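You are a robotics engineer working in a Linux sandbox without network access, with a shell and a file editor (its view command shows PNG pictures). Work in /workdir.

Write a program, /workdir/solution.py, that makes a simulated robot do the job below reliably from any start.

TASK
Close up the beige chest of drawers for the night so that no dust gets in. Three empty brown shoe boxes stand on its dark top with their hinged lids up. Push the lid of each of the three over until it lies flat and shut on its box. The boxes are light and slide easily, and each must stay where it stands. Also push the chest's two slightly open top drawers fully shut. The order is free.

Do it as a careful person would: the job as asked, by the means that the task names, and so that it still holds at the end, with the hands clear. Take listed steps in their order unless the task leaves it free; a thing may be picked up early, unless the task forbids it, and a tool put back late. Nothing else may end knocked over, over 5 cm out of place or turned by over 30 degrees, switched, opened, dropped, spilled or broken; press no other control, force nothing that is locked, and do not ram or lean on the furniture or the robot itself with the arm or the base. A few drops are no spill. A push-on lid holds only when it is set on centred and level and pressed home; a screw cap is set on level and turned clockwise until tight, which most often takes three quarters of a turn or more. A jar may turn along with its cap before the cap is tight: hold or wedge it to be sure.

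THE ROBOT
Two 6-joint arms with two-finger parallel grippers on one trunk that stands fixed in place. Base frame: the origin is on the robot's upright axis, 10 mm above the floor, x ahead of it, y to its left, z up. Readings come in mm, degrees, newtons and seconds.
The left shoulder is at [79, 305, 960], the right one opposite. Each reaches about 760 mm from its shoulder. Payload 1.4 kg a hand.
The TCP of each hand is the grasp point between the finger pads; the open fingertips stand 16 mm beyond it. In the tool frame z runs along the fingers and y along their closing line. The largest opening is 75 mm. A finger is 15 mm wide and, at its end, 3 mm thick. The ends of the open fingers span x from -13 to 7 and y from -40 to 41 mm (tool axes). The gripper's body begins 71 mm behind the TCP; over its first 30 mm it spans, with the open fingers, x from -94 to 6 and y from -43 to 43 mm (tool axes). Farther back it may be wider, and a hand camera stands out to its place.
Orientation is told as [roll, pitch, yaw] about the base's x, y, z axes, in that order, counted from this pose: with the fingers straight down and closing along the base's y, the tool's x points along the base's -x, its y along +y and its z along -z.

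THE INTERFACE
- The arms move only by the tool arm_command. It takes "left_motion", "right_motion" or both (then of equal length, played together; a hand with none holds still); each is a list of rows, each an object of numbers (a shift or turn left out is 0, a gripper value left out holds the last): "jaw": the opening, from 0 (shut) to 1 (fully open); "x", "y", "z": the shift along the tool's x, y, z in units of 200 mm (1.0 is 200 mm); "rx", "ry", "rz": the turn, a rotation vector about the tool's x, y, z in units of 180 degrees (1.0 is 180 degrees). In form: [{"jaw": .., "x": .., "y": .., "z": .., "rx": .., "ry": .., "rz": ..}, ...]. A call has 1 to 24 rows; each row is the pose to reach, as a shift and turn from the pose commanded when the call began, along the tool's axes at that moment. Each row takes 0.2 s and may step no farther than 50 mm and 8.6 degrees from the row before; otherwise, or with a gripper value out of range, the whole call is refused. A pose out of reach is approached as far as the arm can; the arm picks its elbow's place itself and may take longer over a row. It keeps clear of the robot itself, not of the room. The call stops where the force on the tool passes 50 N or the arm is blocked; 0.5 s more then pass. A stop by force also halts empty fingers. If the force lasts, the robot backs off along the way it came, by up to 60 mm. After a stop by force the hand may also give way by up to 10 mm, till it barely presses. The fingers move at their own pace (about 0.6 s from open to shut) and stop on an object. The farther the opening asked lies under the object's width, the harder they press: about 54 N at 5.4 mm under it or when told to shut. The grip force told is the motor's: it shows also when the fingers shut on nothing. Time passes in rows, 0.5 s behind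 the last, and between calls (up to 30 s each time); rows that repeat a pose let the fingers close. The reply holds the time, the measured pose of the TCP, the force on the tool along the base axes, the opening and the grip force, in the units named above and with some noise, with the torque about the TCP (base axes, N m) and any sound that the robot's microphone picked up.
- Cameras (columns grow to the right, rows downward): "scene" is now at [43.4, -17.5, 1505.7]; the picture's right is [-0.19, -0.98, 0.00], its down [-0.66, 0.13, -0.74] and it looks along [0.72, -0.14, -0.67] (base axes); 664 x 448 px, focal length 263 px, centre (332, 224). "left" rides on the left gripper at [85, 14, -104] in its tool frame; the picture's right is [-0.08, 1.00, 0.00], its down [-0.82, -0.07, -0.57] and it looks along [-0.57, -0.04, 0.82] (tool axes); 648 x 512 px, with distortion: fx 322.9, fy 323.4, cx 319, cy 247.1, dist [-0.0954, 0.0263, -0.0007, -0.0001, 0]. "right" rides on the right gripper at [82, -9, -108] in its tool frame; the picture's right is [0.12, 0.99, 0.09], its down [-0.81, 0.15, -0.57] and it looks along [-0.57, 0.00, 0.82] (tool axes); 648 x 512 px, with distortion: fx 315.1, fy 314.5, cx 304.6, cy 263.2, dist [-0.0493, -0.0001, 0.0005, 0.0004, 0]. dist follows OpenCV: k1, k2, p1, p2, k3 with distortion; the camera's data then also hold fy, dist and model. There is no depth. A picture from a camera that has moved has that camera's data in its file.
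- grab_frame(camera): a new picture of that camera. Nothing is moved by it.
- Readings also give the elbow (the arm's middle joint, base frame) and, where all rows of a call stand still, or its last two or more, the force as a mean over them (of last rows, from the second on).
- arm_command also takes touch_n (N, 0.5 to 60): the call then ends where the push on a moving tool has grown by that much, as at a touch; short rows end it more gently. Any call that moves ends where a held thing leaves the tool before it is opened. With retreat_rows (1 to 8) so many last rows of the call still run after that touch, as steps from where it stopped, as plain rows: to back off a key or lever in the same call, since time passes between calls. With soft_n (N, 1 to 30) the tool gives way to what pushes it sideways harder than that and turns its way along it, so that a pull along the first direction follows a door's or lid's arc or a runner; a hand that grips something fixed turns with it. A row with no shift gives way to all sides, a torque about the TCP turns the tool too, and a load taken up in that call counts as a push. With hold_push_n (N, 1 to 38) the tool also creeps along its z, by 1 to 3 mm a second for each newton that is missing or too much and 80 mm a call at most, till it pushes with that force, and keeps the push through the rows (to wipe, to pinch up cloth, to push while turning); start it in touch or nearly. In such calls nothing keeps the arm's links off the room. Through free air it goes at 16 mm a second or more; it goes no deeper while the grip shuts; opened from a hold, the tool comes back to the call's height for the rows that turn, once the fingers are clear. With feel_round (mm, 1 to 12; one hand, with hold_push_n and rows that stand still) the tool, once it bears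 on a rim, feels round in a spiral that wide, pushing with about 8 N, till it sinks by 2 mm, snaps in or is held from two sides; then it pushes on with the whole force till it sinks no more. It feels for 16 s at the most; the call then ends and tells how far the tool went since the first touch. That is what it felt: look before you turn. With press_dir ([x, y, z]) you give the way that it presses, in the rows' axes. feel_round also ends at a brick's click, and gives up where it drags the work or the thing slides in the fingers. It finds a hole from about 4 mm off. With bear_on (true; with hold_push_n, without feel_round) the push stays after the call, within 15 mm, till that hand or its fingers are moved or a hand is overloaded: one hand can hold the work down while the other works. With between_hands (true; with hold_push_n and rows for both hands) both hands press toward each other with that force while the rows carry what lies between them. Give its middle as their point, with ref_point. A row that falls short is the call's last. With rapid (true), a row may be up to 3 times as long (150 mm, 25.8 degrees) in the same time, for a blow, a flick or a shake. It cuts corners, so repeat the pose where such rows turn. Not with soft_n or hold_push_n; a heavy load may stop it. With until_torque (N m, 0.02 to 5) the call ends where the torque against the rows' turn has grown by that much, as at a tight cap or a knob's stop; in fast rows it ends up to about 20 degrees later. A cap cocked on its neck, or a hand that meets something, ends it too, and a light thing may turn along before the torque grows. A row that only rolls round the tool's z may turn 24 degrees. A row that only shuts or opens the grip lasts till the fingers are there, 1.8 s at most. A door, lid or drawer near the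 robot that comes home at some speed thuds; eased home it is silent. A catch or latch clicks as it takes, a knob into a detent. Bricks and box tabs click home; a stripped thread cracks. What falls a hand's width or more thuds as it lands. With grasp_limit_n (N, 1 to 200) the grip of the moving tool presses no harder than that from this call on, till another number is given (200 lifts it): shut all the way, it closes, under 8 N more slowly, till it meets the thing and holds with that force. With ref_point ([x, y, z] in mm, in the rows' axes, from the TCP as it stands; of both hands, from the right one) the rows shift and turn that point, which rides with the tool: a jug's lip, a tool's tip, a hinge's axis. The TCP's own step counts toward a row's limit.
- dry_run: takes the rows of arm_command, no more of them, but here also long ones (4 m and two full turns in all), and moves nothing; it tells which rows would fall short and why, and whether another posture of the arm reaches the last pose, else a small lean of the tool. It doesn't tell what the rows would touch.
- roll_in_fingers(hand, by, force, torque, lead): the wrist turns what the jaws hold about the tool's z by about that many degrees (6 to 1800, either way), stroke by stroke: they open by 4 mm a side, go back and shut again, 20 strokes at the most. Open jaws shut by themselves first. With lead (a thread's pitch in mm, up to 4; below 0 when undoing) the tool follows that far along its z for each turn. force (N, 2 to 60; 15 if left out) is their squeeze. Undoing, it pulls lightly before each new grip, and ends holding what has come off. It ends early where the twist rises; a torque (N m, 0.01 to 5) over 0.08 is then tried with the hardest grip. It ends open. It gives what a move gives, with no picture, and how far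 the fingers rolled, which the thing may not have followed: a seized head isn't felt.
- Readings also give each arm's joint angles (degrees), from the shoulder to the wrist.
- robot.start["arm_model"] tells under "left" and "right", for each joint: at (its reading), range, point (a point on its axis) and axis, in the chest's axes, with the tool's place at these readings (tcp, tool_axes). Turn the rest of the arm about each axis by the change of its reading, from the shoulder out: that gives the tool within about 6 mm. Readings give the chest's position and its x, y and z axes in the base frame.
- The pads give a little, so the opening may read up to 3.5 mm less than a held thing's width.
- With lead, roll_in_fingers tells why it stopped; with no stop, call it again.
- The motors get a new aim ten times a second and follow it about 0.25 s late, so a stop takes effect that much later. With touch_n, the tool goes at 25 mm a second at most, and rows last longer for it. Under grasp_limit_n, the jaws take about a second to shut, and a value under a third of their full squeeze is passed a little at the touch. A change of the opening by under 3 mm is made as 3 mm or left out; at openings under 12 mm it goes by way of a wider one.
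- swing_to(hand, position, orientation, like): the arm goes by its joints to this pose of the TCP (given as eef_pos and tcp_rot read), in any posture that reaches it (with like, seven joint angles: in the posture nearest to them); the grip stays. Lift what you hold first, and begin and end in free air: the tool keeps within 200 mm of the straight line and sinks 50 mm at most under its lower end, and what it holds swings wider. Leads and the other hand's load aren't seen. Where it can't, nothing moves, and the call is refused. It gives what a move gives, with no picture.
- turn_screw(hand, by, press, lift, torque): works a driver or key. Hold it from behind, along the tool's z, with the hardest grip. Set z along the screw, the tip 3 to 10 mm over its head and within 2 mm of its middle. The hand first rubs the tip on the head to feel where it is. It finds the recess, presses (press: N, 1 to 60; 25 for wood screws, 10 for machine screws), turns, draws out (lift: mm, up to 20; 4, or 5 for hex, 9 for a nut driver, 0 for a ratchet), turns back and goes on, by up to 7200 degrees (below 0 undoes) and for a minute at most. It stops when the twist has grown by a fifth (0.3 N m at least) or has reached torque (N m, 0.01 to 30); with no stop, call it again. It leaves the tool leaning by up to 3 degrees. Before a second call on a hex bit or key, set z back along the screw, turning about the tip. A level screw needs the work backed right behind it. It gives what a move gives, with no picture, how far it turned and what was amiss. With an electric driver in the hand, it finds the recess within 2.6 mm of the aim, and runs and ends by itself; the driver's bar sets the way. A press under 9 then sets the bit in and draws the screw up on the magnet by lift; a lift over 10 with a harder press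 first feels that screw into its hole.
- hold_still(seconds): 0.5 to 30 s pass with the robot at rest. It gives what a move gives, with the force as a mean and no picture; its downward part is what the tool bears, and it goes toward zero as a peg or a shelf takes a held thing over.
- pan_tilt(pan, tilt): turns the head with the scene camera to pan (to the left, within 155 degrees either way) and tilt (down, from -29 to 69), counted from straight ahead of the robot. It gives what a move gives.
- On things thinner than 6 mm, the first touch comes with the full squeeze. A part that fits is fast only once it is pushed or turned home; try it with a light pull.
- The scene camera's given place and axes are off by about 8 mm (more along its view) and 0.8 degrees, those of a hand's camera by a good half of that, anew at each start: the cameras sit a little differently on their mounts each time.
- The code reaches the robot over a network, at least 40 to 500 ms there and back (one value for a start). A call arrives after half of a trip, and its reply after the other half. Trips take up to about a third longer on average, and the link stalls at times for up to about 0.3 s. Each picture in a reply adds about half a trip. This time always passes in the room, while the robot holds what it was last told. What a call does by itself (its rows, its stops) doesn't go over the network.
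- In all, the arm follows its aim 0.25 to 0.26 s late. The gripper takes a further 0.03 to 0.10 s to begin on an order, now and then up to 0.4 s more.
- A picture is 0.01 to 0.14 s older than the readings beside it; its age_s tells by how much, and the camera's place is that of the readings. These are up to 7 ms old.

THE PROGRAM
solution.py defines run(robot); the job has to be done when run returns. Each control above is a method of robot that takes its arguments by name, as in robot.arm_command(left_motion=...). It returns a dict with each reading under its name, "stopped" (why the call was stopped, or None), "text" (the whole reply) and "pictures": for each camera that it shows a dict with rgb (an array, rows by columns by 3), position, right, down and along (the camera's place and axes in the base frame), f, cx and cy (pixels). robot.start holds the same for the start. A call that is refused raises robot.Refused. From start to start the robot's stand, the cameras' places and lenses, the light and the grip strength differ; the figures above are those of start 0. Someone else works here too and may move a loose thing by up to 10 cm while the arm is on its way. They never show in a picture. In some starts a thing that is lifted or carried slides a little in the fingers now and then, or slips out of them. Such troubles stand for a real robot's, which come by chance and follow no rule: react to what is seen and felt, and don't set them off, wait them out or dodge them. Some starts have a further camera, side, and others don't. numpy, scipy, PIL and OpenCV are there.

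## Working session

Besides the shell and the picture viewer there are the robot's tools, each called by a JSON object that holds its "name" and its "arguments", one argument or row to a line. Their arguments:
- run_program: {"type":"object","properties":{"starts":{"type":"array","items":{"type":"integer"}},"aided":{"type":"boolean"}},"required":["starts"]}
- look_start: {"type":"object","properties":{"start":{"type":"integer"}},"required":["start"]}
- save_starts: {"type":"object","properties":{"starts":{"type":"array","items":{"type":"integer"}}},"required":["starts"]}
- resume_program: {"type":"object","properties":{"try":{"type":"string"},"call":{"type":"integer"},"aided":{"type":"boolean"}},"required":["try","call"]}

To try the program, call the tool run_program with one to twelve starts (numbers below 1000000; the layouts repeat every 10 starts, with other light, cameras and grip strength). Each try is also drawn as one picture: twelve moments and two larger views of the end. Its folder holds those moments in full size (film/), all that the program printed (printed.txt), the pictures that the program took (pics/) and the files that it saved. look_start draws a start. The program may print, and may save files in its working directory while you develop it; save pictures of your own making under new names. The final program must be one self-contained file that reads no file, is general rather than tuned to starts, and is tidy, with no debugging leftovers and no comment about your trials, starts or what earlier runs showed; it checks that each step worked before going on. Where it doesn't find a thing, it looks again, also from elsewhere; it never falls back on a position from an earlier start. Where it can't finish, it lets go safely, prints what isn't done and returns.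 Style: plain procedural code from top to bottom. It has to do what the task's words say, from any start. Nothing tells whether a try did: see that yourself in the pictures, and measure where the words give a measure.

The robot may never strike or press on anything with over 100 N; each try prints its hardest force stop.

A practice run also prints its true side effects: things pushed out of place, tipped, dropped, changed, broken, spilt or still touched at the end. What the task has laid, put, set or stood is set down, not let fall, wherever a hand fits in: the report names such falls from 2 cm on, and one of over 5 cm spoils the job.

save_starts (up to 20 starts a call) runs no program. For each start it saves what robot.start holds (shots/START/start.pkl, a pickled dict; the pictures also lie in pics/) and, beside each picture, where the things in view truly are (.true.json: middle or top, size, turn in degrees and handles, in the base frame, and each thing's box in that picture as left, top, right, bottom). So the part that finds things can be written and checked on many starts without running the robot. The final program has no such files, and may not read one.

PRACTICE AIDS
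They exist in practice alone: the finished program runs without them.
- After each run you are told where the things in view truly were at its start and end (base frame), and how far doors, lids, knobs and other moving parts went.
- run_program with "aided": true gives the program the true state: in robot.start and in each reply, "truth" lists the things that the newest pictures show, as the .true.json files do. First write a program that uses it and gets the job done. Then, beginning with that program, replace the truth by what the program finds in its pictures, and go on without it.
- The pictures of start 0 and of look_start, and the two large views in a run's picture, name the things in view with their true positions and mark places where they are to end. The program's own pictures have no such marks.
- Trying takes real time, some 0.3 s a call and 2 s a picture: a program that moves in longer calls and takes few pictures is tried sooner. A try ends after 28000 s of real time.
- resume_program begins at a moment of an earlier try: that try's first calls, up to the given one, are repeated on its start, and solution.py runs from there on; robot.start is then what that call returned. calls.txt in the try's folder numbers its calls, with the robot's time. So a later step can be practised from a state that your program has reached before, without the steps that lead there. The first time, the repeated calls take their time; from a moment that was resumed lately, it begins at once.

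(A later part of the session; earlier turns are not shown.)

```bash
cd /workdir && sed -n 1,420p solution.py
```

```text
"""Shut the chest's two top drawers and the lids of the three shoe boxes on it.

The head camera finds the chest and the boxes by fitting their outlines to its picture. A fingertip pushes
each drawer home. Each lid is pushed over with its edge loose between the fingers, then pressed down flat.
After every step the arms go aside and everything is measured anew; what is still open is tried again.
Lengths are in mm, angles in degrees and forces in newtons.
"""
import copy
import itertools
import re

import cv2
import numpy as np
from scipy.spatial.transform import Rotation

# ---------------------------------------------------------------- geometry

UP = np.array([0.0, 0.0, 1.0])


def turn(axis, degrees):
    """Rotation matrices about base axis 0, 1 or 2, one for each angle given."""
    angle = np.radians(degrees)
    i, j = (axis + 1) % 3, (axis + 2) % 3
    m = np.zeros(np.shape(angle) + (3, 3))
    m[..., axis, axis] = 1
    m[..., i, i] = m[..., j, j] = np.cos(angle)
    m[..., j, i] = np.sin(angle)
    m[..., i, j] = -np.sin(angle)
    return m


def unit(v):
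    return v / np.maximum(np.linalg.norm(v, axis=-1, keepdims=True), 1e-9)


def block(origin, axes, low, high):
    """A cuboid as (middle, axes, half sizes), from two of its corners in the given frame."""
    low, high = np.asarray(low, float), np.asarray(high, float)
    return origin + axes @ (low + high) / 2, axes, np.abs(high - low) / 2


def distance_to(solid, points):
    """Signed distance of points from a cuboid."""
    middle, axes, half = solid
    over = np.abs((points - middle) @ axes) - half
    outside = np.maximum(over, 0)
    deepest = np.maximum(np.maximum(over[..., 0], over[..., 1]), over[..., 2])
    return np.sqrt(np.einsum("...i,...i", outside, outside)) + np.minimum(deepest, 0)


# ---------------------------------------------------------------- the chest and the boxes
#
# The scene is a dict. "chest" holds x, y (on its front, between the two open drawers), yaw and the
# workplace's scale. "drawers" holds how far each of the two stands out, from the left. Each of "boxes"
# holds x, y, yaw, lid angle, height, size factor and the side that its lid falls to (1 left, -1 right).
# "tilt" holds how far the head camera was found to be rolled and pitched from its given axes, and "tipped"
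# the box whose lid has been between the fingers since the last full look, if any.
# The measures below are proportions: all are multiplied by the scale that the camera finds.

X, Y, YAW = 0, 1, 2
SCALE = 3
ANGLE, HEIGHT, SIZE, FALLS = 3, 4, 5, 6

FLOOR = -10.0
CHEST_HEIGHT, CHEST_DEPTH, CHEST_LEFT, CHEST_RIGHT, TOP_SHEET = 1000.0, 950.0, 507.0, -996.0, 5.0
DRAWER_WIDTH, DRAWER_HEIGHT, DRAWER_TOP, DRAWER_BOARD, DRAWER_GAP = 488.0, 222.7, -30.0, 18.5, 2.0
HANDLE_LEVEL, HANDLE_OUT, HANDLE_HALF = -131.0, 29.0, 64.0
BOX_LENGTH, BOX_WIDTH, HINGE_RISE, CARD = 300.0, 201.0, 2.0, 2.5
LID_WIDTH, LID_INSET, LID_BACK, FLAP, FLAP_INSET, FLAP_CARD = 205.0, -1.5, 0.3, 51.0, 1.0, 1.5


def chest_frame(chest):
    """Origin on the top's front edge; x into the chest, y to the left."""
    top = FLOOR + CHEST_HEIGHT * chest[..., SCALE]
    return np.stack([chest[..., X], chest[..., Y], top], -1), turn(2, chest[..., YAW])


def box_frames(chest, box):
    """The hinge's near end, the box's axes (along, across, up), the lid's (along, out, its back) and the scale."""
    size = chest[SCALE] * box[..., SIZE]
    axes = turn(2, box[..., YAW])
    axes[..., 1] *= box[..., FALLS, None]
    level = chest_frame(chest)[0][2] + (box[..., HEIGHT] + HINGE_RISE) * size
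    middle = np.stack([box[..., X], box[..., Y], level], -1)
    hinge = middle - axes @ [BOX_LENGTH / 2, BOX_WIDTH / 2, 0] * size[..., None]
    return hinge, axes, axes @ turn(0, box[..., ANGLE]), size


def with_angle(box, angle):
    box = box.copy()
    box[ANGLE] = angle
    return box


def box_solids(chest, box):
    """Body, lid and flap."""
    hinge, axes, lid, size = box_frames(chest, box)
    corners = size * np.array([[[0, 0, -box[HEIGHT] - HINGE_RISE], [BOX_LENGTH, BOX_WIDTH, -CARD]],
                               [[LID_INSET, 0, LID_BACK - CARD], [BOX_LENGTH - LID_INSET, LID_WIDTH, LID_BACK]],
                               [[FLAP_INSET, LID_WIDTH - FLAP_CARD, -FLAP], [BOX_LENGTH - FLAP_INSET, LID_WIDTH, 0]]])
    return [block(hinge, frame, *pair) for frame, pair in zip((axes, lid, lid), corners)]


def drawer_middle(index):
    return DRAWER_WIDTH * (0.5 - index)


def drawer_solids(chest, index, out):
    """A top drawer that stands out so far, and its handle."""
    origin, axes = chest_frame(chest)
    s = chest[SCALE]
    front = origin + axes @ [-out, drawer_middle(index) * s, 0]
    return [block(front, axes, np.array([0, -DRAWER_WIDTH / 2, DRAWER_TOP - DRAWER_HEIGHT]) * s,
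                  np.array([400, DRAWER_WIDTH / 2, DRAWER_TOP]) * s),
            block(front, axes, np.array([-HANDLE_OUT - 6, -HANDLE_HALF - 6, HANDLE_LEVEL - 6]) * s,
                  np.array([0, HANDLE_HALF + 6, HANDLE_LEVEL + 6]) * s)]


def chest_solids(chest):
    """The carcass, and the room taken by the handles of the lower drawers."""
    corners = np.array([[[0, CHEST_RIGHT, -CHEST_HEIGHT], [CHEST_DEPTH, CHEST_LEFT, 0]],
                        [[-HANDLE_OUT, CHEST_RIGHT, -CHEST_HEIGHT], [0, CHEST_LEFT, HANDLE_LEVEL - DRAWER_HEIGHT]]])
    return [block(*chest_frame(chest), *pair) for pair in corners * chest[SCALE]]


def clutter_solids(scene):
    """The room over the top beside and behind the boxes, where other things may stand."""
    origin, axes = chest_frame(scene["chest"])
    s = scene["chest"][SCALE]
    across = [(np.r_[box[:2], 0] - origin) @ axes[:, 1] for box in scene["boxes"]]
    beside = min(across, default=CHEST_LEFT + 200) - BOX_WIDTH / 2 * s - 45
    return [block(origin, axes, [20, CHEST_RIGHT * s, 0], [CHEST_DEPTH * s, beside, 290 * s]),
            block(origin, axes, [390 * s, CHEST_RIGHT * s, 0], [CHEST_DEPTH * s, CHEST_LEFT * s, 290 * s])]


def scene_solids(scene, boxes=True, without_drawer=None):
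    chest = scene["chest"]
    solids = chest_solids(chest) + clutter_solids(scene)
    for index, out in enumerate([*scene["drawers"], 0]):
        if index != without_drawer:
            solids += drawer_solids(chest, index, out)
    if boxes:
        solids += [solid for box in scene["boxes"] for solid in box_solids(chest, box)]
    return solids


# ---------------------------------------------------------------- the arms
#
# An arm is a dict: its "name", its "side" (1 left, -1 right), the hand's pose last commanded ("aim"), the fingers'
# opening ("gap") and how far the hand was seen to lie from its command ("error"): a shift of the whole arm and a
# turn about the wrist, both in the base axes.

FINGERS_DOWN = np.diag([-1.0, 1.0, -1.0])
FINGERS_AHEAD = turn(1, 90.0)
UPPER_ARM = 264.0
FOREARM = np.array([245.0, 0.0, 60.0])
WRIST_LINK = 74.0
WRIST_TO_TCP = np.array([44.0, 0.0, 166.3])
JOINT_LOW = np.array([-140.0, -88.0, 2.0, -88.0, -88.0, -118.0])
JOINT_HIGH = np.array([140.0, 118.0, 175.0, 88.0, 88.0, 118.0])
STRAIGHTEST_ELBOW = 30.0
TIP = np.array([-3.0, 0.0, 10.0])
TIP_RADIUS = 7.0

# Balls (x, y, z, radius in the tool frame) that cover the shut fingers, and the hand with its camera.
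FINGER_BALLS = np.array([[*TIP, TIP_RADIUS], [-6, 0, -8, 10], [-10, 0, -28, 15], [-28, 0, -32, 12],
                         [-16, 0, -52, 23], [-45, 0, -56, 22]])
HAND_BALLS = np.array([[-72, 0, -72, 22], [-18, 24, -88, 28], [-18, -24, -88, 28], [-70, 24, -88, 28],
                       [-70, -24, -88, 28], [-44, 0, -125, 34], [-80, 0, -115, 24], [-44, 0, -166, 38],
                       [15, 0, -125, 15], [50, 0, -122, 17], [93, 0, -118, 26]])
TOOL_BALLS = np.vstack([FINGER_BALLS, HAND_BALLS])
BALL_RADII = np.r_[TOOL_BALLS[:, 3], 44, 44, 38, 38, 38, 48, 38, 38, 38]
FINGERS = slice(0, len(FINGER_BALLS))
TOOL = slice(0, len(TOOL_BALLS))
BEHIND_FINGERS = slice(len(FINGER_BALLS), None)
TRUNK = [block(np.zeros(3), np.eye(3), [-70, -410, 850], [152, 410, 893]),
         block(np.zeros(3), np.eye(3), [-70, -28, 890], [-12, 28, 1500]),
         block(np.zeros(3), np.eye(3), [-130, -110, 1440], [70, 110, 1620])]


def shoulder_axis(arm):
    return np.array([60.0, 300.0 * arm["side"], 960.0]) + arm["error"][:3]


def rest_joints(arm):
    """The arm turned out to its side, clear of the work and of the head camera's view."""
    return np.array([88.0 * arm["side"], -10.0, 105.0, 70.0, 0.0, 0.0])


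def forward(arm, q):
    """TCP, tool axes and the middles of the arm's balls, for joint angles q (..., 6)."""
    q = np.moveaxis(np.asarray(q, float), -1, 0)
    axes = turn(2, q[0])
    shoulder = shoulder_axis(arm) + axes[..., 0] * 20
    axes = axes @ turn(1, q[1])
    elbow = shoulder + axes[..., 2] * UPPER_ARM
    axes = axes @ turn(1, q[2] - 90)
    forearm = [elbow + axes @ [x, 0, 55] for x in (180, 115, 50)]
    bend = elbow + axes @ FOREARM
    axes = axes @ turn(1, q[3])
    wrist = bend + axes[..., 0] * WRIST_LINK
    links = [wrist + axes[..., 2] * 55, bend, *forearm]
    links += [shoulder + (elbow - shoulder) * t for t in (1, 0.75, 0.5, 0.25)]
    axes = axes @ turn(2, q[4]) @ turn(0, q[5]) @ FINGERS_AHEAD
    tcp = wrist + axes @ WRIST_TO_TCP
    tool = tcp[..., None, :] + TOOL_BALLS[:, :3] @ np.swapaxes(axes, -1, -2)
    return tcp, axes, np.concatenate([tool, np.stack(links, -2)], -2)


def inverse(arm, tcp, axes):
    """Elbow-up joint angles for TCP poses. A pose out of reach gives a straight elbow."""
    wrist = tcp - axes @ WRIST_TO_TCP - shoulder_axis(arm)
    swing = np.arctan2(wrist[..., 1], wrist[..., 0])
    m = turn(2, -np.degrees(swing)) @ axes @ FINGERS_AHEAD.T
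    pitch = np.arctan2(-m[..., 2, 0], m[..., 0, 0])
    out = np.hypot(wrist[..., 0], wrist[..., 1]) - 20 - WRIST_LINK * np.cos(pitch)
    high = wrist[..., 2] + WRIST_LINK * np.sin(pitch)
    a, b, c = UPPER_ARM, np.linalg.norm(FOREARM), np.hypot(out, high)
    lift = np.arctan2(out, high) - np.arccos(np.clip((a * a + c * c - b * b) / (2 * a * c), -1, 1))
    elbow = np.arccos(np.clip((c * c - a * a - b * b) / (2 * a * b), -1, 1)) + np.arctan2(FOREARM[2], FOREARM[0])
    return np.degrees(np.stack([swing, lift, elbow, pitch - lift - elbow + np.pi / 2,
                                np.arcsin(np.clip(m[..., 1, 0], -1, 1)),
                                np.arctan2(-m[..., 1, 2], m[..., 1, 1])], -1))


def joint_room(q):
    """Degrees left to the nearest joint end, to a stretched elbow or to the wrist lying over the shoulder."""
    lift, fore, pitch = np.radians([q[..., 1], q[..., 1] + q[..., 2] - 90, q[..., 1:4].sum(-1) - 90])
    wrist_out = (20 + UPPER_ARM * np.sin(lift) + FOREARM[0] * np.cos(fore) + FOREARM[2] * np.sin(fore)
                 + WRIST_LINK * np.cos(pitch))
    ends = np.minimum(q - JOINT_LOW, JOINT_HIGH - q).min(-1)
    return np.minimum(ends, np.minimum(q[..., 2] - STRAIGHTEST_ELBOW, (wrist_out - 70) / 4))


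def room_to(solids, balls, part=slice(None)):
    """The least gap between that part of the arm and any of the solids."""
    room = np.full(balls.shape[:-2], 1000.0)
    for solid in solids:
        room = np.minimum(room, (distance_to(solid, balls[..., part, :]) - BALL_RADII[part]).min(-1))
    return room


def room_to_self(arm, balls):
    """The least gap to the robot's own body, to its other arm at rest and to the space behind its back."""
    other_arm = block(np.zeros(3), np.diag([1, -arm["side"], 1]), [0, 215, 890], [125, 720, 1340])
    foot = block(shoulder_axis(arm), np.eye(3), [-42, -42, -70], [48, 42, 35])
    apart = np.linalg.norm(balls[..., TOOL, None, :] - balls[..., None, -3:, :], axis=-1)
    upper_arm = (apart - BALL_RADII[TOOL, None] - BALL_RADII[-3:]).min((-1, -2))
    behind = (balls[..., 0] - BALL_RADII).min(-1) + 215
    trunk = room_to(TRUNK + [other_arm], balls - arm["error"][:3], slice(0, -1))
    return np.min([trunk, room_to([foot], balls, TOOL), upper_arm, behind], 0)


def joint_line(a, b, step):
    count = int(np.abs(b - a).max() / step) + 1
    return a + (b - a) * np.linspace(0, 1, count + 1)[:, None]


def plan_way(arm, start, goal, solids, clearance=40):
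    """Joint waypoints from start to goal that keep clear of the solids, or None.

    Two trees of free moves are grown at random from the two ends till they meet.
    """
    def room(q):
        balls = forward(arm, q)[2]
        return np.min([room_to(solids, balls), room_to_self(arm, balls) + 20, joint_room(q) * 10], 0)

    start_room, goal_room = room(start), room(goal)

    def farthest(a, b):
        q = joint_line(a, b, 2.0)
        wanted = np.minimum(start_room - 3 + 0.5 * np.abs(q - start).max(-1),
                            goal_room - 3 + 0.5 * np.abs(q - goal).max(-1))
        free = room(q) >= np.minimum(wanted, clearance)
        return b if free.all() else q[max(free.argmin() - 2, 0)]

    random = np.random.default_rng(0)
    trees = [[start]], [[goal]]
    for scatter in np.r_[0, np.linspace(5, 45, 600)]:
        target = start + (goal - start) * random.random() + scatter * random.normal(size=6)
        for tree in trees[::random.choice([1, -1])]:
            branch = min(tree, key=lambda branch: np.linalg.norm(branch[-1] - target))
            target = farthest(branch[-1], target)
            tree.append(branch + [target])
        if trees[0][-1][-1] is trees[1][-1][-1]:
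            way, ahead = [start], trees[0][-1][1:] + trees[1][-1][::-1]
            while ahead:
                reach = max([0] + [k for k, node in enumerate(ahead) if farthest(way[-1], node) is node])
                way, ahead = way + [ahead[reach]], ahead[reach + 1:]
            return way
    return plan_way(arm, start, goal, solids, clearance / 2) if clearance > 20 else None


# Hand attitudes that a stroke may use: yaw, downward pitch and roll from fingers straight ahead.
ATTITUDES = np.stack(np.meshgrid(np.arange(-70.0, 71, 10), np.arange(-20.0, 61, 8), np.arange(-100.0, 101, 20),
                                 indexing="ij"), -1)
ATTITUDE_AXES = turn(2, ATTITUDES[..., 0]) @ turn(1, ATTITUDES[..., 1]) @ turn(0, ATTITUDES[..., 2]) @ FINGERS_AHEAD


def shortfall(value, wanted, least):
    """0 where value is as large as wanted, 1 at the least allowed, infinite below that."""
    return np.where(value < least, np.inf, (np.maximum(wanted - value, 0) / (wanted - least)) ** 2)


def attitude_costs(arm, station):
    """How poorly each attitude suits one station of a stroke.

    A station holds the fingertip's place (tip), solids to keep well clear of (avoid), solids that only
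    the fingers may come close to (near) and, for a firm push, its direction (push).
    """
    q = inverse(arm, station["tip"] - ATTITUDE_AXES @ TIP, ATTITUDE_AXES)
    cost = shortfall(joint_room(q), 25, 5)
    ok = np.isfinite(cost)
    balls = forward(arm, q[ok])[2]
    tip_room = min(room_to(station["near"], station["tip"][None], slice(0, 1)), 4)
    more = (shortfall(room_to_self(arm, balls), 35, 10)
            + shortfall(room_to(station["avoid"], balls), 40, 10)
            + 2 * shortfall(room_to(station["near"], balls, BEHIND_FINGERS), 30, 8)
            + shortfall(room_to(station["near"], balls, slice(1, FINGERS.stop)) - tip_room, 0, -12))
    if "push" in station:
        for joint, easy_lever in ((balls[:, len(TOOL_BALLS) + 1], 150), (shoulder_axis(arm), 800)):
            more += (np.linalg.norm(np.cross(station["tip"] - joint, station["push"]), axis=-1) / easy_lever) ** 2
    cost[ok] += more
    return cost + 0.05 * (ATTITUDES[..., 2] / 100) ** 2


def plan_stroke(arm, stations):
    """The best run of attitudes along the stations, as (cost, TCP poses); the cost is infinite if none fits."""
    grid = ATTITUDES.shape[:3]
    shifts = np.array(list(np.ndindex(3, 3, 3))) - 1
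    total, came_from = attitude_costs(arm, stations[0]), []
    for station in stations[1:]:
        if not np.isfinite(total).any():
            break
        padded = np.pad(total, 1, constant_values=np.inf)
        options = np.array([padded[tuple(slice(1 + d, 1 + d + n) for d, n in zip(shift, grid))]
                            + np.abs(shift) @ [0.15, 0.1, 0.3] for shift in shifts])
        came_from.append(options.argmin(0))
        total = options.min(0) + attitude_costs(arm, station)
    if not np.isfinite(total).any():
        return np.inf, None
    chosen = [np.unravel_index(total.argmin(), grid)]
    for choice in reversed(came_from):
        chosen.insert(0, tuple(chosen[0] + shifts[choice[chosen[0]]]))
    return total.min(), [(s["tip"] - ATTITUDE_AXES[c] @ TIP, ATTITUDE_AXES[c]) for s, c in zip(stations, chosen)]


JOINT_STIFFNESS = np.array([80.0, 80.0, 80.0, 12.0, 12.0, 10.0])


def pressing(arm, pose, force):
    """The pose to command so that the soft arm, with its fingertip held up at `pose`, presses with this force."""
    q = inverse(arm, *pose)
    tcp, axes, _ = forward(arm, q + np.vstack([np.zeros(6), 0.01 * np.eye(6)]))
    tip = tcp + axes @ TIP
    torque = (tip[1:] - tip[0]) @ force / np.radians(0.01) / 1000
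    return forward(arm, q + np.degrees(torque / JOINT_STIFFNESS))[:2]


# ---------------------------------------------------------------- matching outlines to pictures
#
# An outline is an array of straight lines (..., line, end, xyz) with one kind for each line:
# the first five kinds lie on edges in the picture, the others across patches of a colour.
# A border has its light or brown side on its left.

EDGE, DARK_LINE, LIGHT_LINE, LIGHT_BORDER, BROWN_BORDER, BEIGE, DARK, BROWN, NOT_BROWN = range(9)
DIRECTIONS = 12


def edge_masks(smooth, clear):
    """For each direction, the clear pixels on an edge that runs about that way."""
    dx, dy = [(1000 * cv2.Sobel(smooth, cv2.CV_32F, *order)).astype(np.int16) for order in ((1, 0), (0, 1))]
    edges = clear & (cv2.Canny(dx, dy, 80, 160, L2gradient=True) > 0)
    doubled = ((dx + 1j * dy) ** 2).sum(-1)
    doubled = np.angle(cv2.GaussianBlur(doubled.real, (0, 0), 1) + 1j * cv2.GaussianBlur(doubled.imag, (0, 0), 1))
    return [edges & (np.cos(doubled - 2 * np.pi * k / DIRECTIONS) < -0.87) for k in range(DIRECTIONS)]


def make_view(picture, covers=()):
    """A picture's camera and colours, and each pixel's distance to edges of each direction and to each colour.

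    `covers` are the corners of convex things before the lens; the pixels behind them are left out.
    """
    view = {"place": np.array(picture["position"], float),
            "axes": np.array([picture["right"], picture["down"], picture["along"]], float).T,
            "focal": np.array([picture["f"], picture.get("fy", picture["f"])]),
            "centre": np.array([picture["cx"], picture["cy"]]),
            "dist": picture.get("dist")}
    clear = np.pad(np.ones(np.subtract(picture["rgb"].shape[:2], 6), np.uint8), 3)
    for corners in covers:
        cv2.fillConvexPoly(clear, cv2.convexHull(project(view, corners).astype(np.int32)), 0)
    rgb = np.log(cv2.GaussianBlur(picture["rgb"].astype(np.float32), (0, 0), 0.7) + 60)
    red, green, blue = np.moveaxis(rgb, -1, 0)
    light = rgb.mean(-1)
    colours = np.dstack([light, cv2.GaussianBlur(np.dstack([2 * (red - green), green - blue]), (0, 0), 0.8)])
    smooth = cv2.GaussianBlur(colours, (0, 0), 0.7)
    pale = smooth[light >= np.percentile(light, 70)]
    white = [np.median(pale[:, 0]), *np.percentile(pale[:, 1:], 25, 0)]
    brightness, redness, yellowness = np.moveaxis(smooth - white, -1, 0)
    brown = (redness > 0.14) & (yellowness > -0.06)
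    beige = (brightness > -0.3) & (yellowness > -0.1) & ~brown
    masks = edge_masks(smooth, clear > 0) + [beige, brightness < -0.35, brown, ~brown]
    return {**view, "clear": clear > 0,
            "colours": np.dstack([colours, np.clip(redness / 0.26, 0, 1)]).astype(np.float32),
            "distances": np.array([cv2.distanceTransform((~mask).astype(np.uint8), cv2.DIST_L2, 3) for mask in masks])}


def shifted(view, error, pivot):
    """The view with its camera moved by error[:3] (mm) and turned about a pivot by error[3:] (degrees, base axes)."""
    twist = Rotation.from_rotvec(error[..., 3:], degrees=True).as_matrix()
    return {**view, "place": pivot + twist @ (view["place"] - pivot) + error[..., :3], "axes": twist @ view["axes"]}


def project(view, points):
    """Pixels of points (..., point, xyz)."""
    rays = (points - view["place"][..., None, :]) @ view["axes"]
    flat = rays[..., :2] / np.maximum(rays[..., 2:], 1)
    if view["dist"] is not None:
        k1, k2, p1, p2, k3 = view["dist"]
```

```bash
cd /workdir && sed -n 420,830p solution.py
```

```text
        k1, k2, p1, p2, k3 = view["dist"]
        r2 = np.minimum((flat ** 2).sum(-1, keepdims=True), 3)
        flat = flat * (1 + r2 * (k1 + r2 * (k2 + r2 * k3)) + 2 * flat @ [[p2], [p1]]) + r2 * [p2, p1]
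    return flat * view["focal"] + view["centre"]


def cells(view, pixels):
    """The nearest rows and columns within the picture."""
    height, width = view["clear"].shape
    whole = np.rint(pixels).astype(int)
    return np.clip(whole[..., 1], 0, height - 1), np.clip(whole[..., 0], 0, width - 1)


def in_sight(view, points, solids):
    """Which points lie in the picture and behind none of the solids."""
    seen = view["clear"][cells(view, project(view, points))]
    starts = points + 5 * unit(view["place"] - points)
    for middle, axes, half in solids:
        way = (view["place"] - starts) @ axes + 1e-9
        cuts = [(sign * np.maximum(half - 1.5, 0.1) - (starts - middle) @ axes) / way for sign in (-1, 1)]
        seen &= np.maximum(np.minimum(*cuts).max(-1), 0) > np.minimum(np.maximum(*cuts).min(-1), 1)
    return seen


def layers(run, kinds):
    """Which of a view's distance maps belongs to each line, from its run in the picture and its kind."""
    direction = np.rint(np.arctan2(run[..., 1], run[..., 0]) / np.pi * DIRECTIONS).astype(int) % DIRECTIONS
    return np.where(kinds < BEIGE, direction, DIRECTIONS + kinds - BEIGE)


def misfit(view, lines, kinds, reach, unseen=0.7):
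    """How far outlines are from what the picture shows: 0 if right on it, 1 if `reach` pixels off, else `unseen`."""
    first, last = [project(view, lines[..., end, :]).astype(np.float32) for end in (0, 1)]
    layer, costs = layers(last - first, kinds), []
    for share in (0.1, 0.3, 0.5, 0.7, 0.9):
        row, column = cells(view, first + share * (last - first))
        off = np.minimum(view["distances"][layer, row, column] / reach, 1)
        costs.append(np.where(view["clear"][row, column], off, unseen).mean(-1))
    return np.mean(costs, 0)


def search(cost, low, high, count, reach):
    """Ten parameter sets between low and high with a low cost(parameters, reach), by ever narrower random draws."""
    random = np.random.default_rng(0)
    low, high = np.array(low, float), np.array(high, float)
    tries = random.uniform(low, high, (count, len(low)))
    best = tries[np.argsort(np.hstack([cost(part, reach) for part in np.split(tries, count // 1000)]))[:count // 200]]
    step = 0.4 * (high - low) / count ** (1 / np.count_nonzero(high - low))
    for narrow in np.geomspace(1, 0.2, 12):
        tries = np.clip(best + step * narrow * random.normal(size=(24, *best.shape)), low, high)
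        tries[0] = best
        costs = cost(tries.reshape(-1, len(low)), reach * narrow).reshape(tries.shape[:2])
        best = tries[costs.argmin(0), np.arange(len(best))][np.argsort(costs.min(0))[:max(len(best) * 3 // 4, 10)]]
    return best[:10]


def colours_at(view, pixels):
    return cv2.remap(view["colours"], pixels.astype(np.float32), None, cv2.INTER_CUBIC, borderMode=cv2.BORDER_REPLICATE)


def nearest_edges(view, pixels, normals, kinds, reach):
    """How far along its normal the best edge of its kind lies from each pixel, and how distinct that is (0 to 1)."""
    steps = np.arange(-reach - 3, reach + 3.1, 0.25)
    across = pixels[:, None] + steps[:, None] * normals[:, None]
    beside = normals[:, None, ::-1] * [1, -1]
    profile = np.mean([colours_at(view, across + k * beside) for k in range(-2, 3)], 0)
    change = profile[:, 16:-8] - profile[:, 8:-16]
    contrast = np.linalg.norm(change[..., :3], axis=-1)
    sides = np.array([profile[:, :-24, 0], profile[:, 24:, 0]]) - profile[:, 12:-12, 0]
    response = np.choose(kinds[:, None], [contrast, 2 * sides.min(0), -2 * sides.max(0), change[..., 0] / 2,
                                          3 * contrast * change[..., 3]])
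    peaks = (response[:, 1:-1] >= response[:, :-2]) & (response[:, 1:-1] > response[:, 2:])
    strength = peaks * np.tanh(np.maximum(response[:, 1:-1] - 0.02, 0) / 0.1)
    steps = steps[13:-13]
    best = (strength * np.exp(-0.7 * (steps / reach) ** 2)).argmax(1)
    return steps[best], strength[np.arange(len(best)), best]


def samples(view, lines, solids):
    """Spots in sight, a few pixels apart, on the lines: their lines' numbers, the weights of its ends and its run."""
    run = project(view, lines[:, 1]) - project(view, lines[:, 0])
    counts = np.clip(np.linalg.norm(run, axis=-1) / 4, 2, 60).astype(int)
    which = np.repeat(np.arange(len(lines)), counts)
    share = np.hstack([(np.arange(count) + 0.5) / count for count in counts])
    weights = np.stack([1 - share, share], -1)[..., None]
    seen = in_sight(view, (lines[which] * weights).sum(1), solids)
    return which[seen], weights[seen], run[which[seen]]


def refine(model, guess, spread, reach, expected=None):
    """Adjust parameters, known within `spread` of the expected or guessed ones, till the outline lies on the edges.

    model(parameters) gives a view, lines, their kinds and the solids that may hide them.
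    """
    values, spread = np.array(guess, float), np.array(spread, float)
    expected = values if expected is None else expected
    for window in np.geomspace(reach, 2, 6).round():
        view, lines, kinds, solids = model(values)
        on_edges = kinds < BEIGE
        which, weights, run = samples(view, lines[on_edges], solids)
        if len(which) < 10:
            break
        nearby = map(model, np.vstack([values, values + 0.01 * np.diag(spread)]))
        pixels, *nudged = [project(v, (ends[on_edges][which] * weights).sum(1)) for v, ends, _, _ in nearby]
        normals = unit(run[:, ::-1] * [1, -1])
        slopes = ((nudged - pixels) * normals).sum(-1) / 0.01
        offsets, strength = nearest_edges(view, pixels, normals, kinds[on_edges][which], window)
        step = np.zeros(len(values))
        for _ in range(6):
            weighted = slopes * strength / (1 + ((offsets - step @ slopes) / (0.5 * window)) ** 2) ** 2
            step = np.linalg.solve(weighted @ slopes.T + np.eye(len(step)),
                                   weighted @ offsets - (values - expected) / np.maximum(spread, 1e-9))
        values = values + step * spread
    return values


def evidence(view, lines, kinds, solids):
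    """How much in the picture speaks for an outline, less what speaks against it, and the share that is borne out."""
    which, weights, run = samples(view, lines, solids)
    row, column = cells(view, project(view, (lines[which] * weights).sum(1)))
    borne_out = view["distances"][layers(run, kinds[which]), row, column] < 2.5
    spots = np.unique((row // 5 * 1000 + column // 5)[borne_out & (kinds[which] < BEIGE)])
    return len(spots) - np.count_nonzero(~borne_out), np.count_nonzero(borne_out) / max(len(which), 60)


# ---------------------------------------------------------------- finding the chest and the boxes

BOX_COUNT = 3
AJAR = 28.0
WELL_SEEN = 0.76


def outline(rows):
    """Lines and kinds from rows of a kind and the corners that its lines join."""
    lines = [(kind, pair) for kind, *corners in rows for pair in zip(corners, corners[1:])]
    return np.array([pair for _, pair in lines], float), np.array([kind for kind, _ in lines])


def handle_row(column, row):
    y, z = drawer_middle(column), HANDLE_LEVEL - row * DRAWER_HEIGHT
    return LIGHT_LINE, (-HANDLE_OUT, y - HANDLE_HALF + 12, z), (-HANDLE_OUT, y + HANDLE_HALF - 12, z)


def carcass_outline():
    low, lowest = DRAWER_TOP - DRAWER_HEIGHT, DRAWER_TOP - 4 * DRAWER_HEIGHT
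    return outline([(LIGHT_BORDER, *[(0, y, -TOP_SHEET) for y in np.linspace(CHEST_RIGHT, CHEST_LEFT, 5)]),
                    *[(EDGE, (0, y, -TOP_SHEET), (0, y, low), (0, y, lowest)) for y in (CHEST_LEFT, CHEST_RIGHT)],
                    *[(DARK_LINE, (0, y, low), (0, y, lowest)) for y in (DRAWER_WIDTH - 1, 0, -DRAWER_WIDTH)],
                    *[handle_row(column, row) for column in range(3) for row in range(1, 4)], handle_row(2, 0),
                    (DARK, (8, CHEST_LEFT, 0), (8, -DRAWER_WIDTH, 0), (60, CHEST_RIGHT, 0)),
                    (BEIGE, (0, CHEST_LEFT, -15), (0, 0, -15), (0, CHEST_RIGHT, -15))])


def drawer_outline(index, ajar):
    left, right = drawer_middle(index) + np.array([1, -1]) * (DRAWER_WIDTH / 2 - DRAWER_GAP)
    rows = [handle_row(index, 0), (BEIGE, (0, left, -70), (0, right, -70))]
    if ajar:
        rows += [(kind, *[(DRAWER_BOARD + behind, y, DRAWER_TOP) for y in np.linspace(right, left, 3)])
                 for kind, behind in ((LIGHT_BORDER, 0), (DARK, 8))]
    if ajar and index == 0:
        rows += [(EDGE, (0, left, DRAWER_TOP), (0, left, DRAWER_TOP - DRAWER_HEIGHT))]
    if index == 1:
        rows += [(DARK_LINE, (0, 0, DRAWER_TOP), (0, 0, DRAWER_TOP - DRAWER_HEIGHT))]
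    return outline(rows)


def placed(lines, origin, axes, scale):
    points = lines.reshape(*lines.shape[:-3], -1, 3) @ np.swapaxes(axes * scale[..., None, None], -1, -2)
    return points.reshape(*points.shape[:-2], -1, 2, 3) + origin[..., None, None, :]


def chest_lines(chest, drawers, ajar):
    origin, axes = chest_frame(chest)
    parts = [carcass_outline()] + [drawer_outline(index, ajar[index]) for index in range(2)]
    origins = [origin] + [origin - axes[..., 0] * drawers[..., index, None] for index in range(2)]
    lines = [placed(part[0], at, axes, chest[..., SCALE]) for part, at in zip(parts, origins)]
    return np.concatenate(lines, -3), np.hstack([part[1] for part in parts])


def box_lines(chest, box):
    hinge, axes, lid, size = box_frames(chest, box)
    a, b, w, r, f = 0, BOX_LENGTH, BOX_WIDTH, LID_WIDTH, -FLAP
    corners = [(a, 0), (a, w), (b, w), (b, 0), (a, 0)]
    body = outline([(EDGE, *[(*corner, -1) for corner in corners]),
                    (EDGE, *[(*corner, 0) for corner in corners[:4]]),
                    *[(EDGE, (*corner, -1), (*corner, 0)) for corner in corners[:4]],
                    (BROWN, (a, 15, -0.85), (a, 15, -0.1), (a, w - 15, -0.1), (a, w - 15, -0.85)),
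                    (BROWN, (a, w - 15, 0), (b - 15, w - 15, 0), (b - 15, 0, 0)),
                    (NOT_BROWN, (-12, 0, -1), (-12, w, -1))])
    a, b = LID_INSET, BOX_LENGTH - LID_INSET
    top = outline([(EDGE, (a, 0, 0), (a, r, 0), (b, r, 0), (b, 0, 0)), (DARK_LINE, (a, 0, -1), (b, 0, -1)),
                   (EDGE, (a, r, 0), (FLAP_INSET, r, f + 8)), (EDGE, (b, r, 0), (BOX_LENGTH - FLAP_INSET, r, f + 8)),
                   (EDGE, (a + 15, r, f), (b - 15, r, f)),
                   (BROWN, (15, 0, 0), (15, r, 0), (b, r / 2, 0)), (BROWN, (a, r, f / 2), (b, r, f / 2))])
    stretch = np.where([False, False, True], box[..., HEIGHT, None, None], 1)
    lines = [placed(body[0], hinge - HINGE_RISE * UP, axes * stretch, size), placed(top[0], hinge, lid, size)]
    return np.concatenate(lines, -3), np.r_[body[1], top[1]]


def borders(view, solids):
    """The cuboids' edges. Those that bound a cuboid as the camera sees it run anticlockwise and are brown borders."""
    lines, kinds = [], []
    for middle, axes, half in solids:
        eye = (view["place"] - middle) @ axes
        for k, a, b in itertools.product(range(3), (-1, 1), (-1, 1)):
            i, j = (k + 1) % 3, (k + 2) % 3
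            first, second = a * eye[i] > half[i], b * eye[j] > half[j]
            centre = middle + a * half[i] * axes[:, i] + b * half[j] * axes[:, j]
            run = np.cross(a * axes[:, i], b * axes[:, j]) * half[k] * (1 if first else -1)
            lines.append([centre - run, centre + run])
            kinds.append(BROWN if first == second else BROWN_BORDER)
    return np.array(lines), np.array(kinds)


def hiding_solids(scene):
    chest = scene["chest"]
    return ([drawer_solids(chest, index, out)[0] for index, out in enumerate(scene["drawers"])]
            + [solid for box in scene["boxes"] for solid in box_solids(chest, box)] + TRUNK[:1])


def levelled(view, tilt):
    """The head camera's view, set right for its tilt on its mount: a roll and a pitch."""
    right = view["axes"][:, 0]
    return shifted(view, np.r_[0, 0, 0, tilt @ [np.cross(UP, right), right]], view["place"])


def fit_chest(view, scene):
    """Measure the chest and its drawers finely. Returns the share of the outline borne out.

    The scale and the camera's tilt are measured too, but are left alone once boxes have been sized by them.
    """
    ajar, solids = scene["drawers"] > AJAR, hiding_solids(scene)

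    def model(p):
        return levelled(view, p[4:6]), *chest_lines(p[:4], p[6:], ajar), solids

    spread, reach = ([5, 5, 0.5, 0, 0, 0], 4) if scene["boxes"] else ([50, 50, 5, 0.05, 0.5, 0.5], 8)
    values = refine(model, [*scene["chest"], *scene["tilt"], *scene["drawers"]], [*spread, 30, 30], reach)
    scene.update(chest=values[:4], tilt=values[4:6], drawers=values[6:])
    return evidence(*model(values))[1]


def find_drawers(view, scene):
    """Set roughly how far each drawer stands out: by the dark gap behind its front, or else by its white handle."""
    origin, axes = chest_frame(scene["chest"])

    def light(index, outs, behind, level, half_length):
        strip = np.linspace([behind, -half_length, level], [behind, half_length, level], 30)
        strip = origin + scene["chest"][SCALE] * (strip + [0, drawer_middle(index), 0]) @ axes.T
        return np.median(colours_at(view, project(view, strip - outs[:, None, None] * axes[:, 0]))[..., 0], 1)

    for index in range(2):
        outs = np.arange(AJAR, 200.0)
        rail = light(index, np.zeros(1), 0, DRAWER_TOP / 2, 180)
        gap = light(index, outs, DRAWER_BOARD, DRAWER_TOP, 180) < rail - 0.3
        if gap[0]:
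            scene["drawers"][index] = outs[gap.argmin()]
        else:
            scene["drawers"][index] = light(index, np.arange(AJAR + 8.0), -HANDLE_OUT, HANDLE_LEVEL, 45).argmax()


def find_chest(view):
    """A scene with the chest alone, or None if the picture does not show it."""
    def cost(p, reach):
        return misfit(view, *chest_lines(p[:, :4], p[:, [4, 4]], [True, True]), reach)

    best = search(cost, [260, -550, -22, 0.9, 30], [680, 550, 22, 1.1, 100], 100000, 20)[0]
    scene = {"chest": best[:4], "tilt": np.zeros(2), "drawers": best[[4, 4]], "boxes": []}
    return scene if fit_chest(view, scene) > WELL_SEEN else None


def without_box(scene, index):
    return {**scene, "boxes": scene["boxes"][:index] + scene["boxes"][index + 1:]}


def fit_box(view, chest, guesses, solids, spread=(15, 15, 4, 6, 0, 0, 0)):
    """Of the guesses, each measured finely, the box with the most evidence, and the share of it that is borne out."""
    def model(box):
        return view, *box_lines(chest, box), solids + box_solids(chest, box)

    fits = [refine(model, guess, spread, 5) for guess in guesses]
    best = max(fits, key=lambda box: evidence(*model(box)))
    return best, evidence(*model(best))[1]


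def likely_boxes(view, scene, low, high, count):
    """Boxes within these limits that suit the picture, stand on the top and are clear of the scene's boxes."""
    origin, axes = chest_frame(scene["chest"])

    def cost(boxes, reach):
        overhangs = (boxes[:, :2] - origin[:2]) @ axes[:2, 0] < 40
        taken = sum(np.linalg.norm(boxes[:, :2] - other[:2], axis=-1) < 0.85 * BOX_WIDTH for other in scene["boxes"])
        return misfit(view, *box_lines(scene["chest"], boxes), reach) + taken + overhangs

    return list(search(cost, low, high, count, 14))


def find_boxes(view, scene):
    """Fill the scene with the open boxes on the chest, from left to right. False unless all are clearly seen."""
    chest, spread = scene["chest"], (15, 15, 4, 6, 6, 0.01, 0)
    low = [chest[X] + 40, chest[Y] - 600, chest[YAW] - 25, 50, 104, 1]
    high = [chest[X] + 320, chest[Y] + 450, chest[YAW] + 25, 125, 128, 1]
    scene["boxes"] = []
    for _ in range(BOX_COUNT):
        guesses = [box for falls in (1, -1) for box in likely_boxes(view, scene, [*low, falls], [*high, falls], 60000)]
        scene["boxes"].append(fit_box(view, chest, guesses, hiding_solids(scene), spread)[0])
    fits = [fit_box(view, chest, [box], hiding_solids(without_box(scene, index)), spread)
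            for index, box in enumerate(scene["boxes"])]
    scene["boxes"] = sorted((box for box, _ in fits), key=lambda box: -box[Y])
    return all(matched > WELL_SEEN for _, matched in fits)


def find_box_again(view, scene, index, swing):
    """Measure a box anew; it may have been moved, and its lid turned by up to `swing`. False if not clearly seen."""
    chest, box, rest = scene["chest"], scene["boxes"][index], without_box(scene, index)
    play = np.array([110, 110, 20, 0, 0, 0, 0])
    angles = np.linspace(max(box[ANGLE] - swing, 0), box[ANGLE] + swing, 3)
    guesses = [box, with_angle(box, angles[0])]
    for low, high in zip(angles, angles[1:]):
        guesses += likely_boxes(view, rest, with_angle(box - play, low), with_angle(box + play, high), 12000)[:5]
    found, matched = fit_box(view, chest, guesses, hiding_solids(rest))
    if matched > WELL_SEEN:
        scene["boxes"][index] = found
    return matched > WELL_SEEN


def find_boxes_again(view, scene):
    """An open box's rim looks much like a shut lid, so only a lid that was just tipped is sought at all angles."""
    tipped = scene.pop("tipped", None)
    return all([find_box_again(view, scene, index, 100 if index == tipped else 40) for index in range(BOX_COUNT)])


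def locate_camera(view, scene, index, spread):
    """A hand camera's view, known within `spread` (mm, degrees), set right by one box and its neighbours.

    None if that box is not clearly seen.
    """
    chest, box = scene["chest"], scene["boxes"][index]
    hinge, _, lid, _ = box_frames(chest, box)
    solids, outlines = hiding_solids(scene), [box_lines(chest, each) for each in scene["boxes"]]
    lines, kinds = map(np.concatenate, zip(*outlines))
    seen = sum(in_sight(view, spots, solids) for spots in np.linspace(lines[:, 0], lines[:, 1], 7)[1:-1]) > 1
    if np.count_nonzero(seen) < 4:
        return None

    def moved(error):
        return shifted(view, error, hinge + lid @ [50, LID_WIDTH / 2, 0])

    def whole(error):
        return moved(error), lines, kinds, solids

    def lid_alone(error):
        return moved(error), *borders(moved(error), box_solids(chest, box)[1:]), solids

    spread = np.repeat(spread, 3)
    guesses = search(lambda errors, reach: misfit(moved(errors), lines[seen], kinds[seen], reach, 0.3),
                     -3 * spread, 3 * spread, 60000, 10 + spread[0])
    fits = [refine(whole, guess, spread, 10, np.zeros(6)) for guess in guesses]
    best = max(fits, key=lambda error: evidence(*whole(error)))
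    if evidence(moved(best), *outlines[index], solids)[1] <= WELL_SEEN:
        return None
    return moved(refine(lid_alone, best, np.repeat([2, 0.5], 3), 10))


# ---------------------------------------------------------------- planning the pushes
#
# A hinge can be stiffer than the light box's hold on the top, so a push from one side would slide the box.
# Instead the lid's edge is taken loosely between the fingers, as in a fork, and pushed over by rolling the
# hand round the hinge, on a slightly tighter arc so that the box is not lifted. Once the lid is too low to
# act as a wedge, a fingertip presses it shut from above.

FORK_RADIUS, ROLL_RADIUS, FORK_DEPTH, FORK_CLEAR = 134.0, 125.0, 45.0, -38.0
FORK_LEAD, FORK_END = 6.0, 15.0
FORK_MIDDLE = np.array([-16.0, 0.0, 16.0 - FORK_DEPTH])


def fork_pose(chest, box, depth, slant, lead=0.0, behind=0.0, radius=FORK_RADIUS):
    """The hand with its fingers `depth` past the lid's near edge, `radius` from its hinge and so far `behind` it.

    The fingers point towards the hinge by `slant`, and the hand is rolled ahead of the lid by `lead`.
    """
    hinge, _, lid, _ = box_frames(chest, box)
    along, outward, _ = (lid @ turn(0, -lead) @ turn(2, -slant)).T
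    tool = np.stack([-outward, np.cross(outward, along), along], 1)
    return hinge + lid @ [depth - FORK_DEPTH, radius, behind - CARD / 2] - tool @ FORK_MIDDLE, tool


def poses_cost(arm, poses, solids):
    """How cramped the worst of these poses is; infinite if one is not feasible."""
    q = inverse(arm, *map(np.array, zip(*poses)))
    balls = forward(arm, q)[2]
    return np.max(shortfall(joint_room(q), 25, 3) + shortfall(room_to_self(arm, balls), 35, 8)
                  + shortfall(room_to(solids, balls, BEHIND_FINGERS), 25, 3))


def best_slant(scene, index, arm):
    """The slant with which this arm tips a lid most easily, as (cost, slant); the cost is infinite if it cannot."""
    chest, box, others = scene["chest"], scene["boxes"][index], scene_solids(without_box(scene, index))
    steps = [(box[ANGLE], FORK_CLEAR, 0), (box[ANGLE], FORK_DEPTH, 0), (FORK_END, FORK_CLEAR, 0)]
    steps += [(angle, FORK_DEPTH, FORK_LEAD) for angle in np.linspace(box[ANGLE], FORK_END, 5)]
    choices = []
    for slant in (0, 10, -10, -20):
        poses = [fork_pose(chest, with_angle(box, angle), depth, slant, lead) for angle, depth, lead in steps]
        choices.append((poses_cost(arm, poses, others) + abs(slant) / 100, slant))
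    return min(choices)


def plan_fork(scene, index, arms):
    """The arms that can tip a lid over, each with a pose from which its camera sees the box. The best come first."""
    plans = []
    for arm in arms:
```

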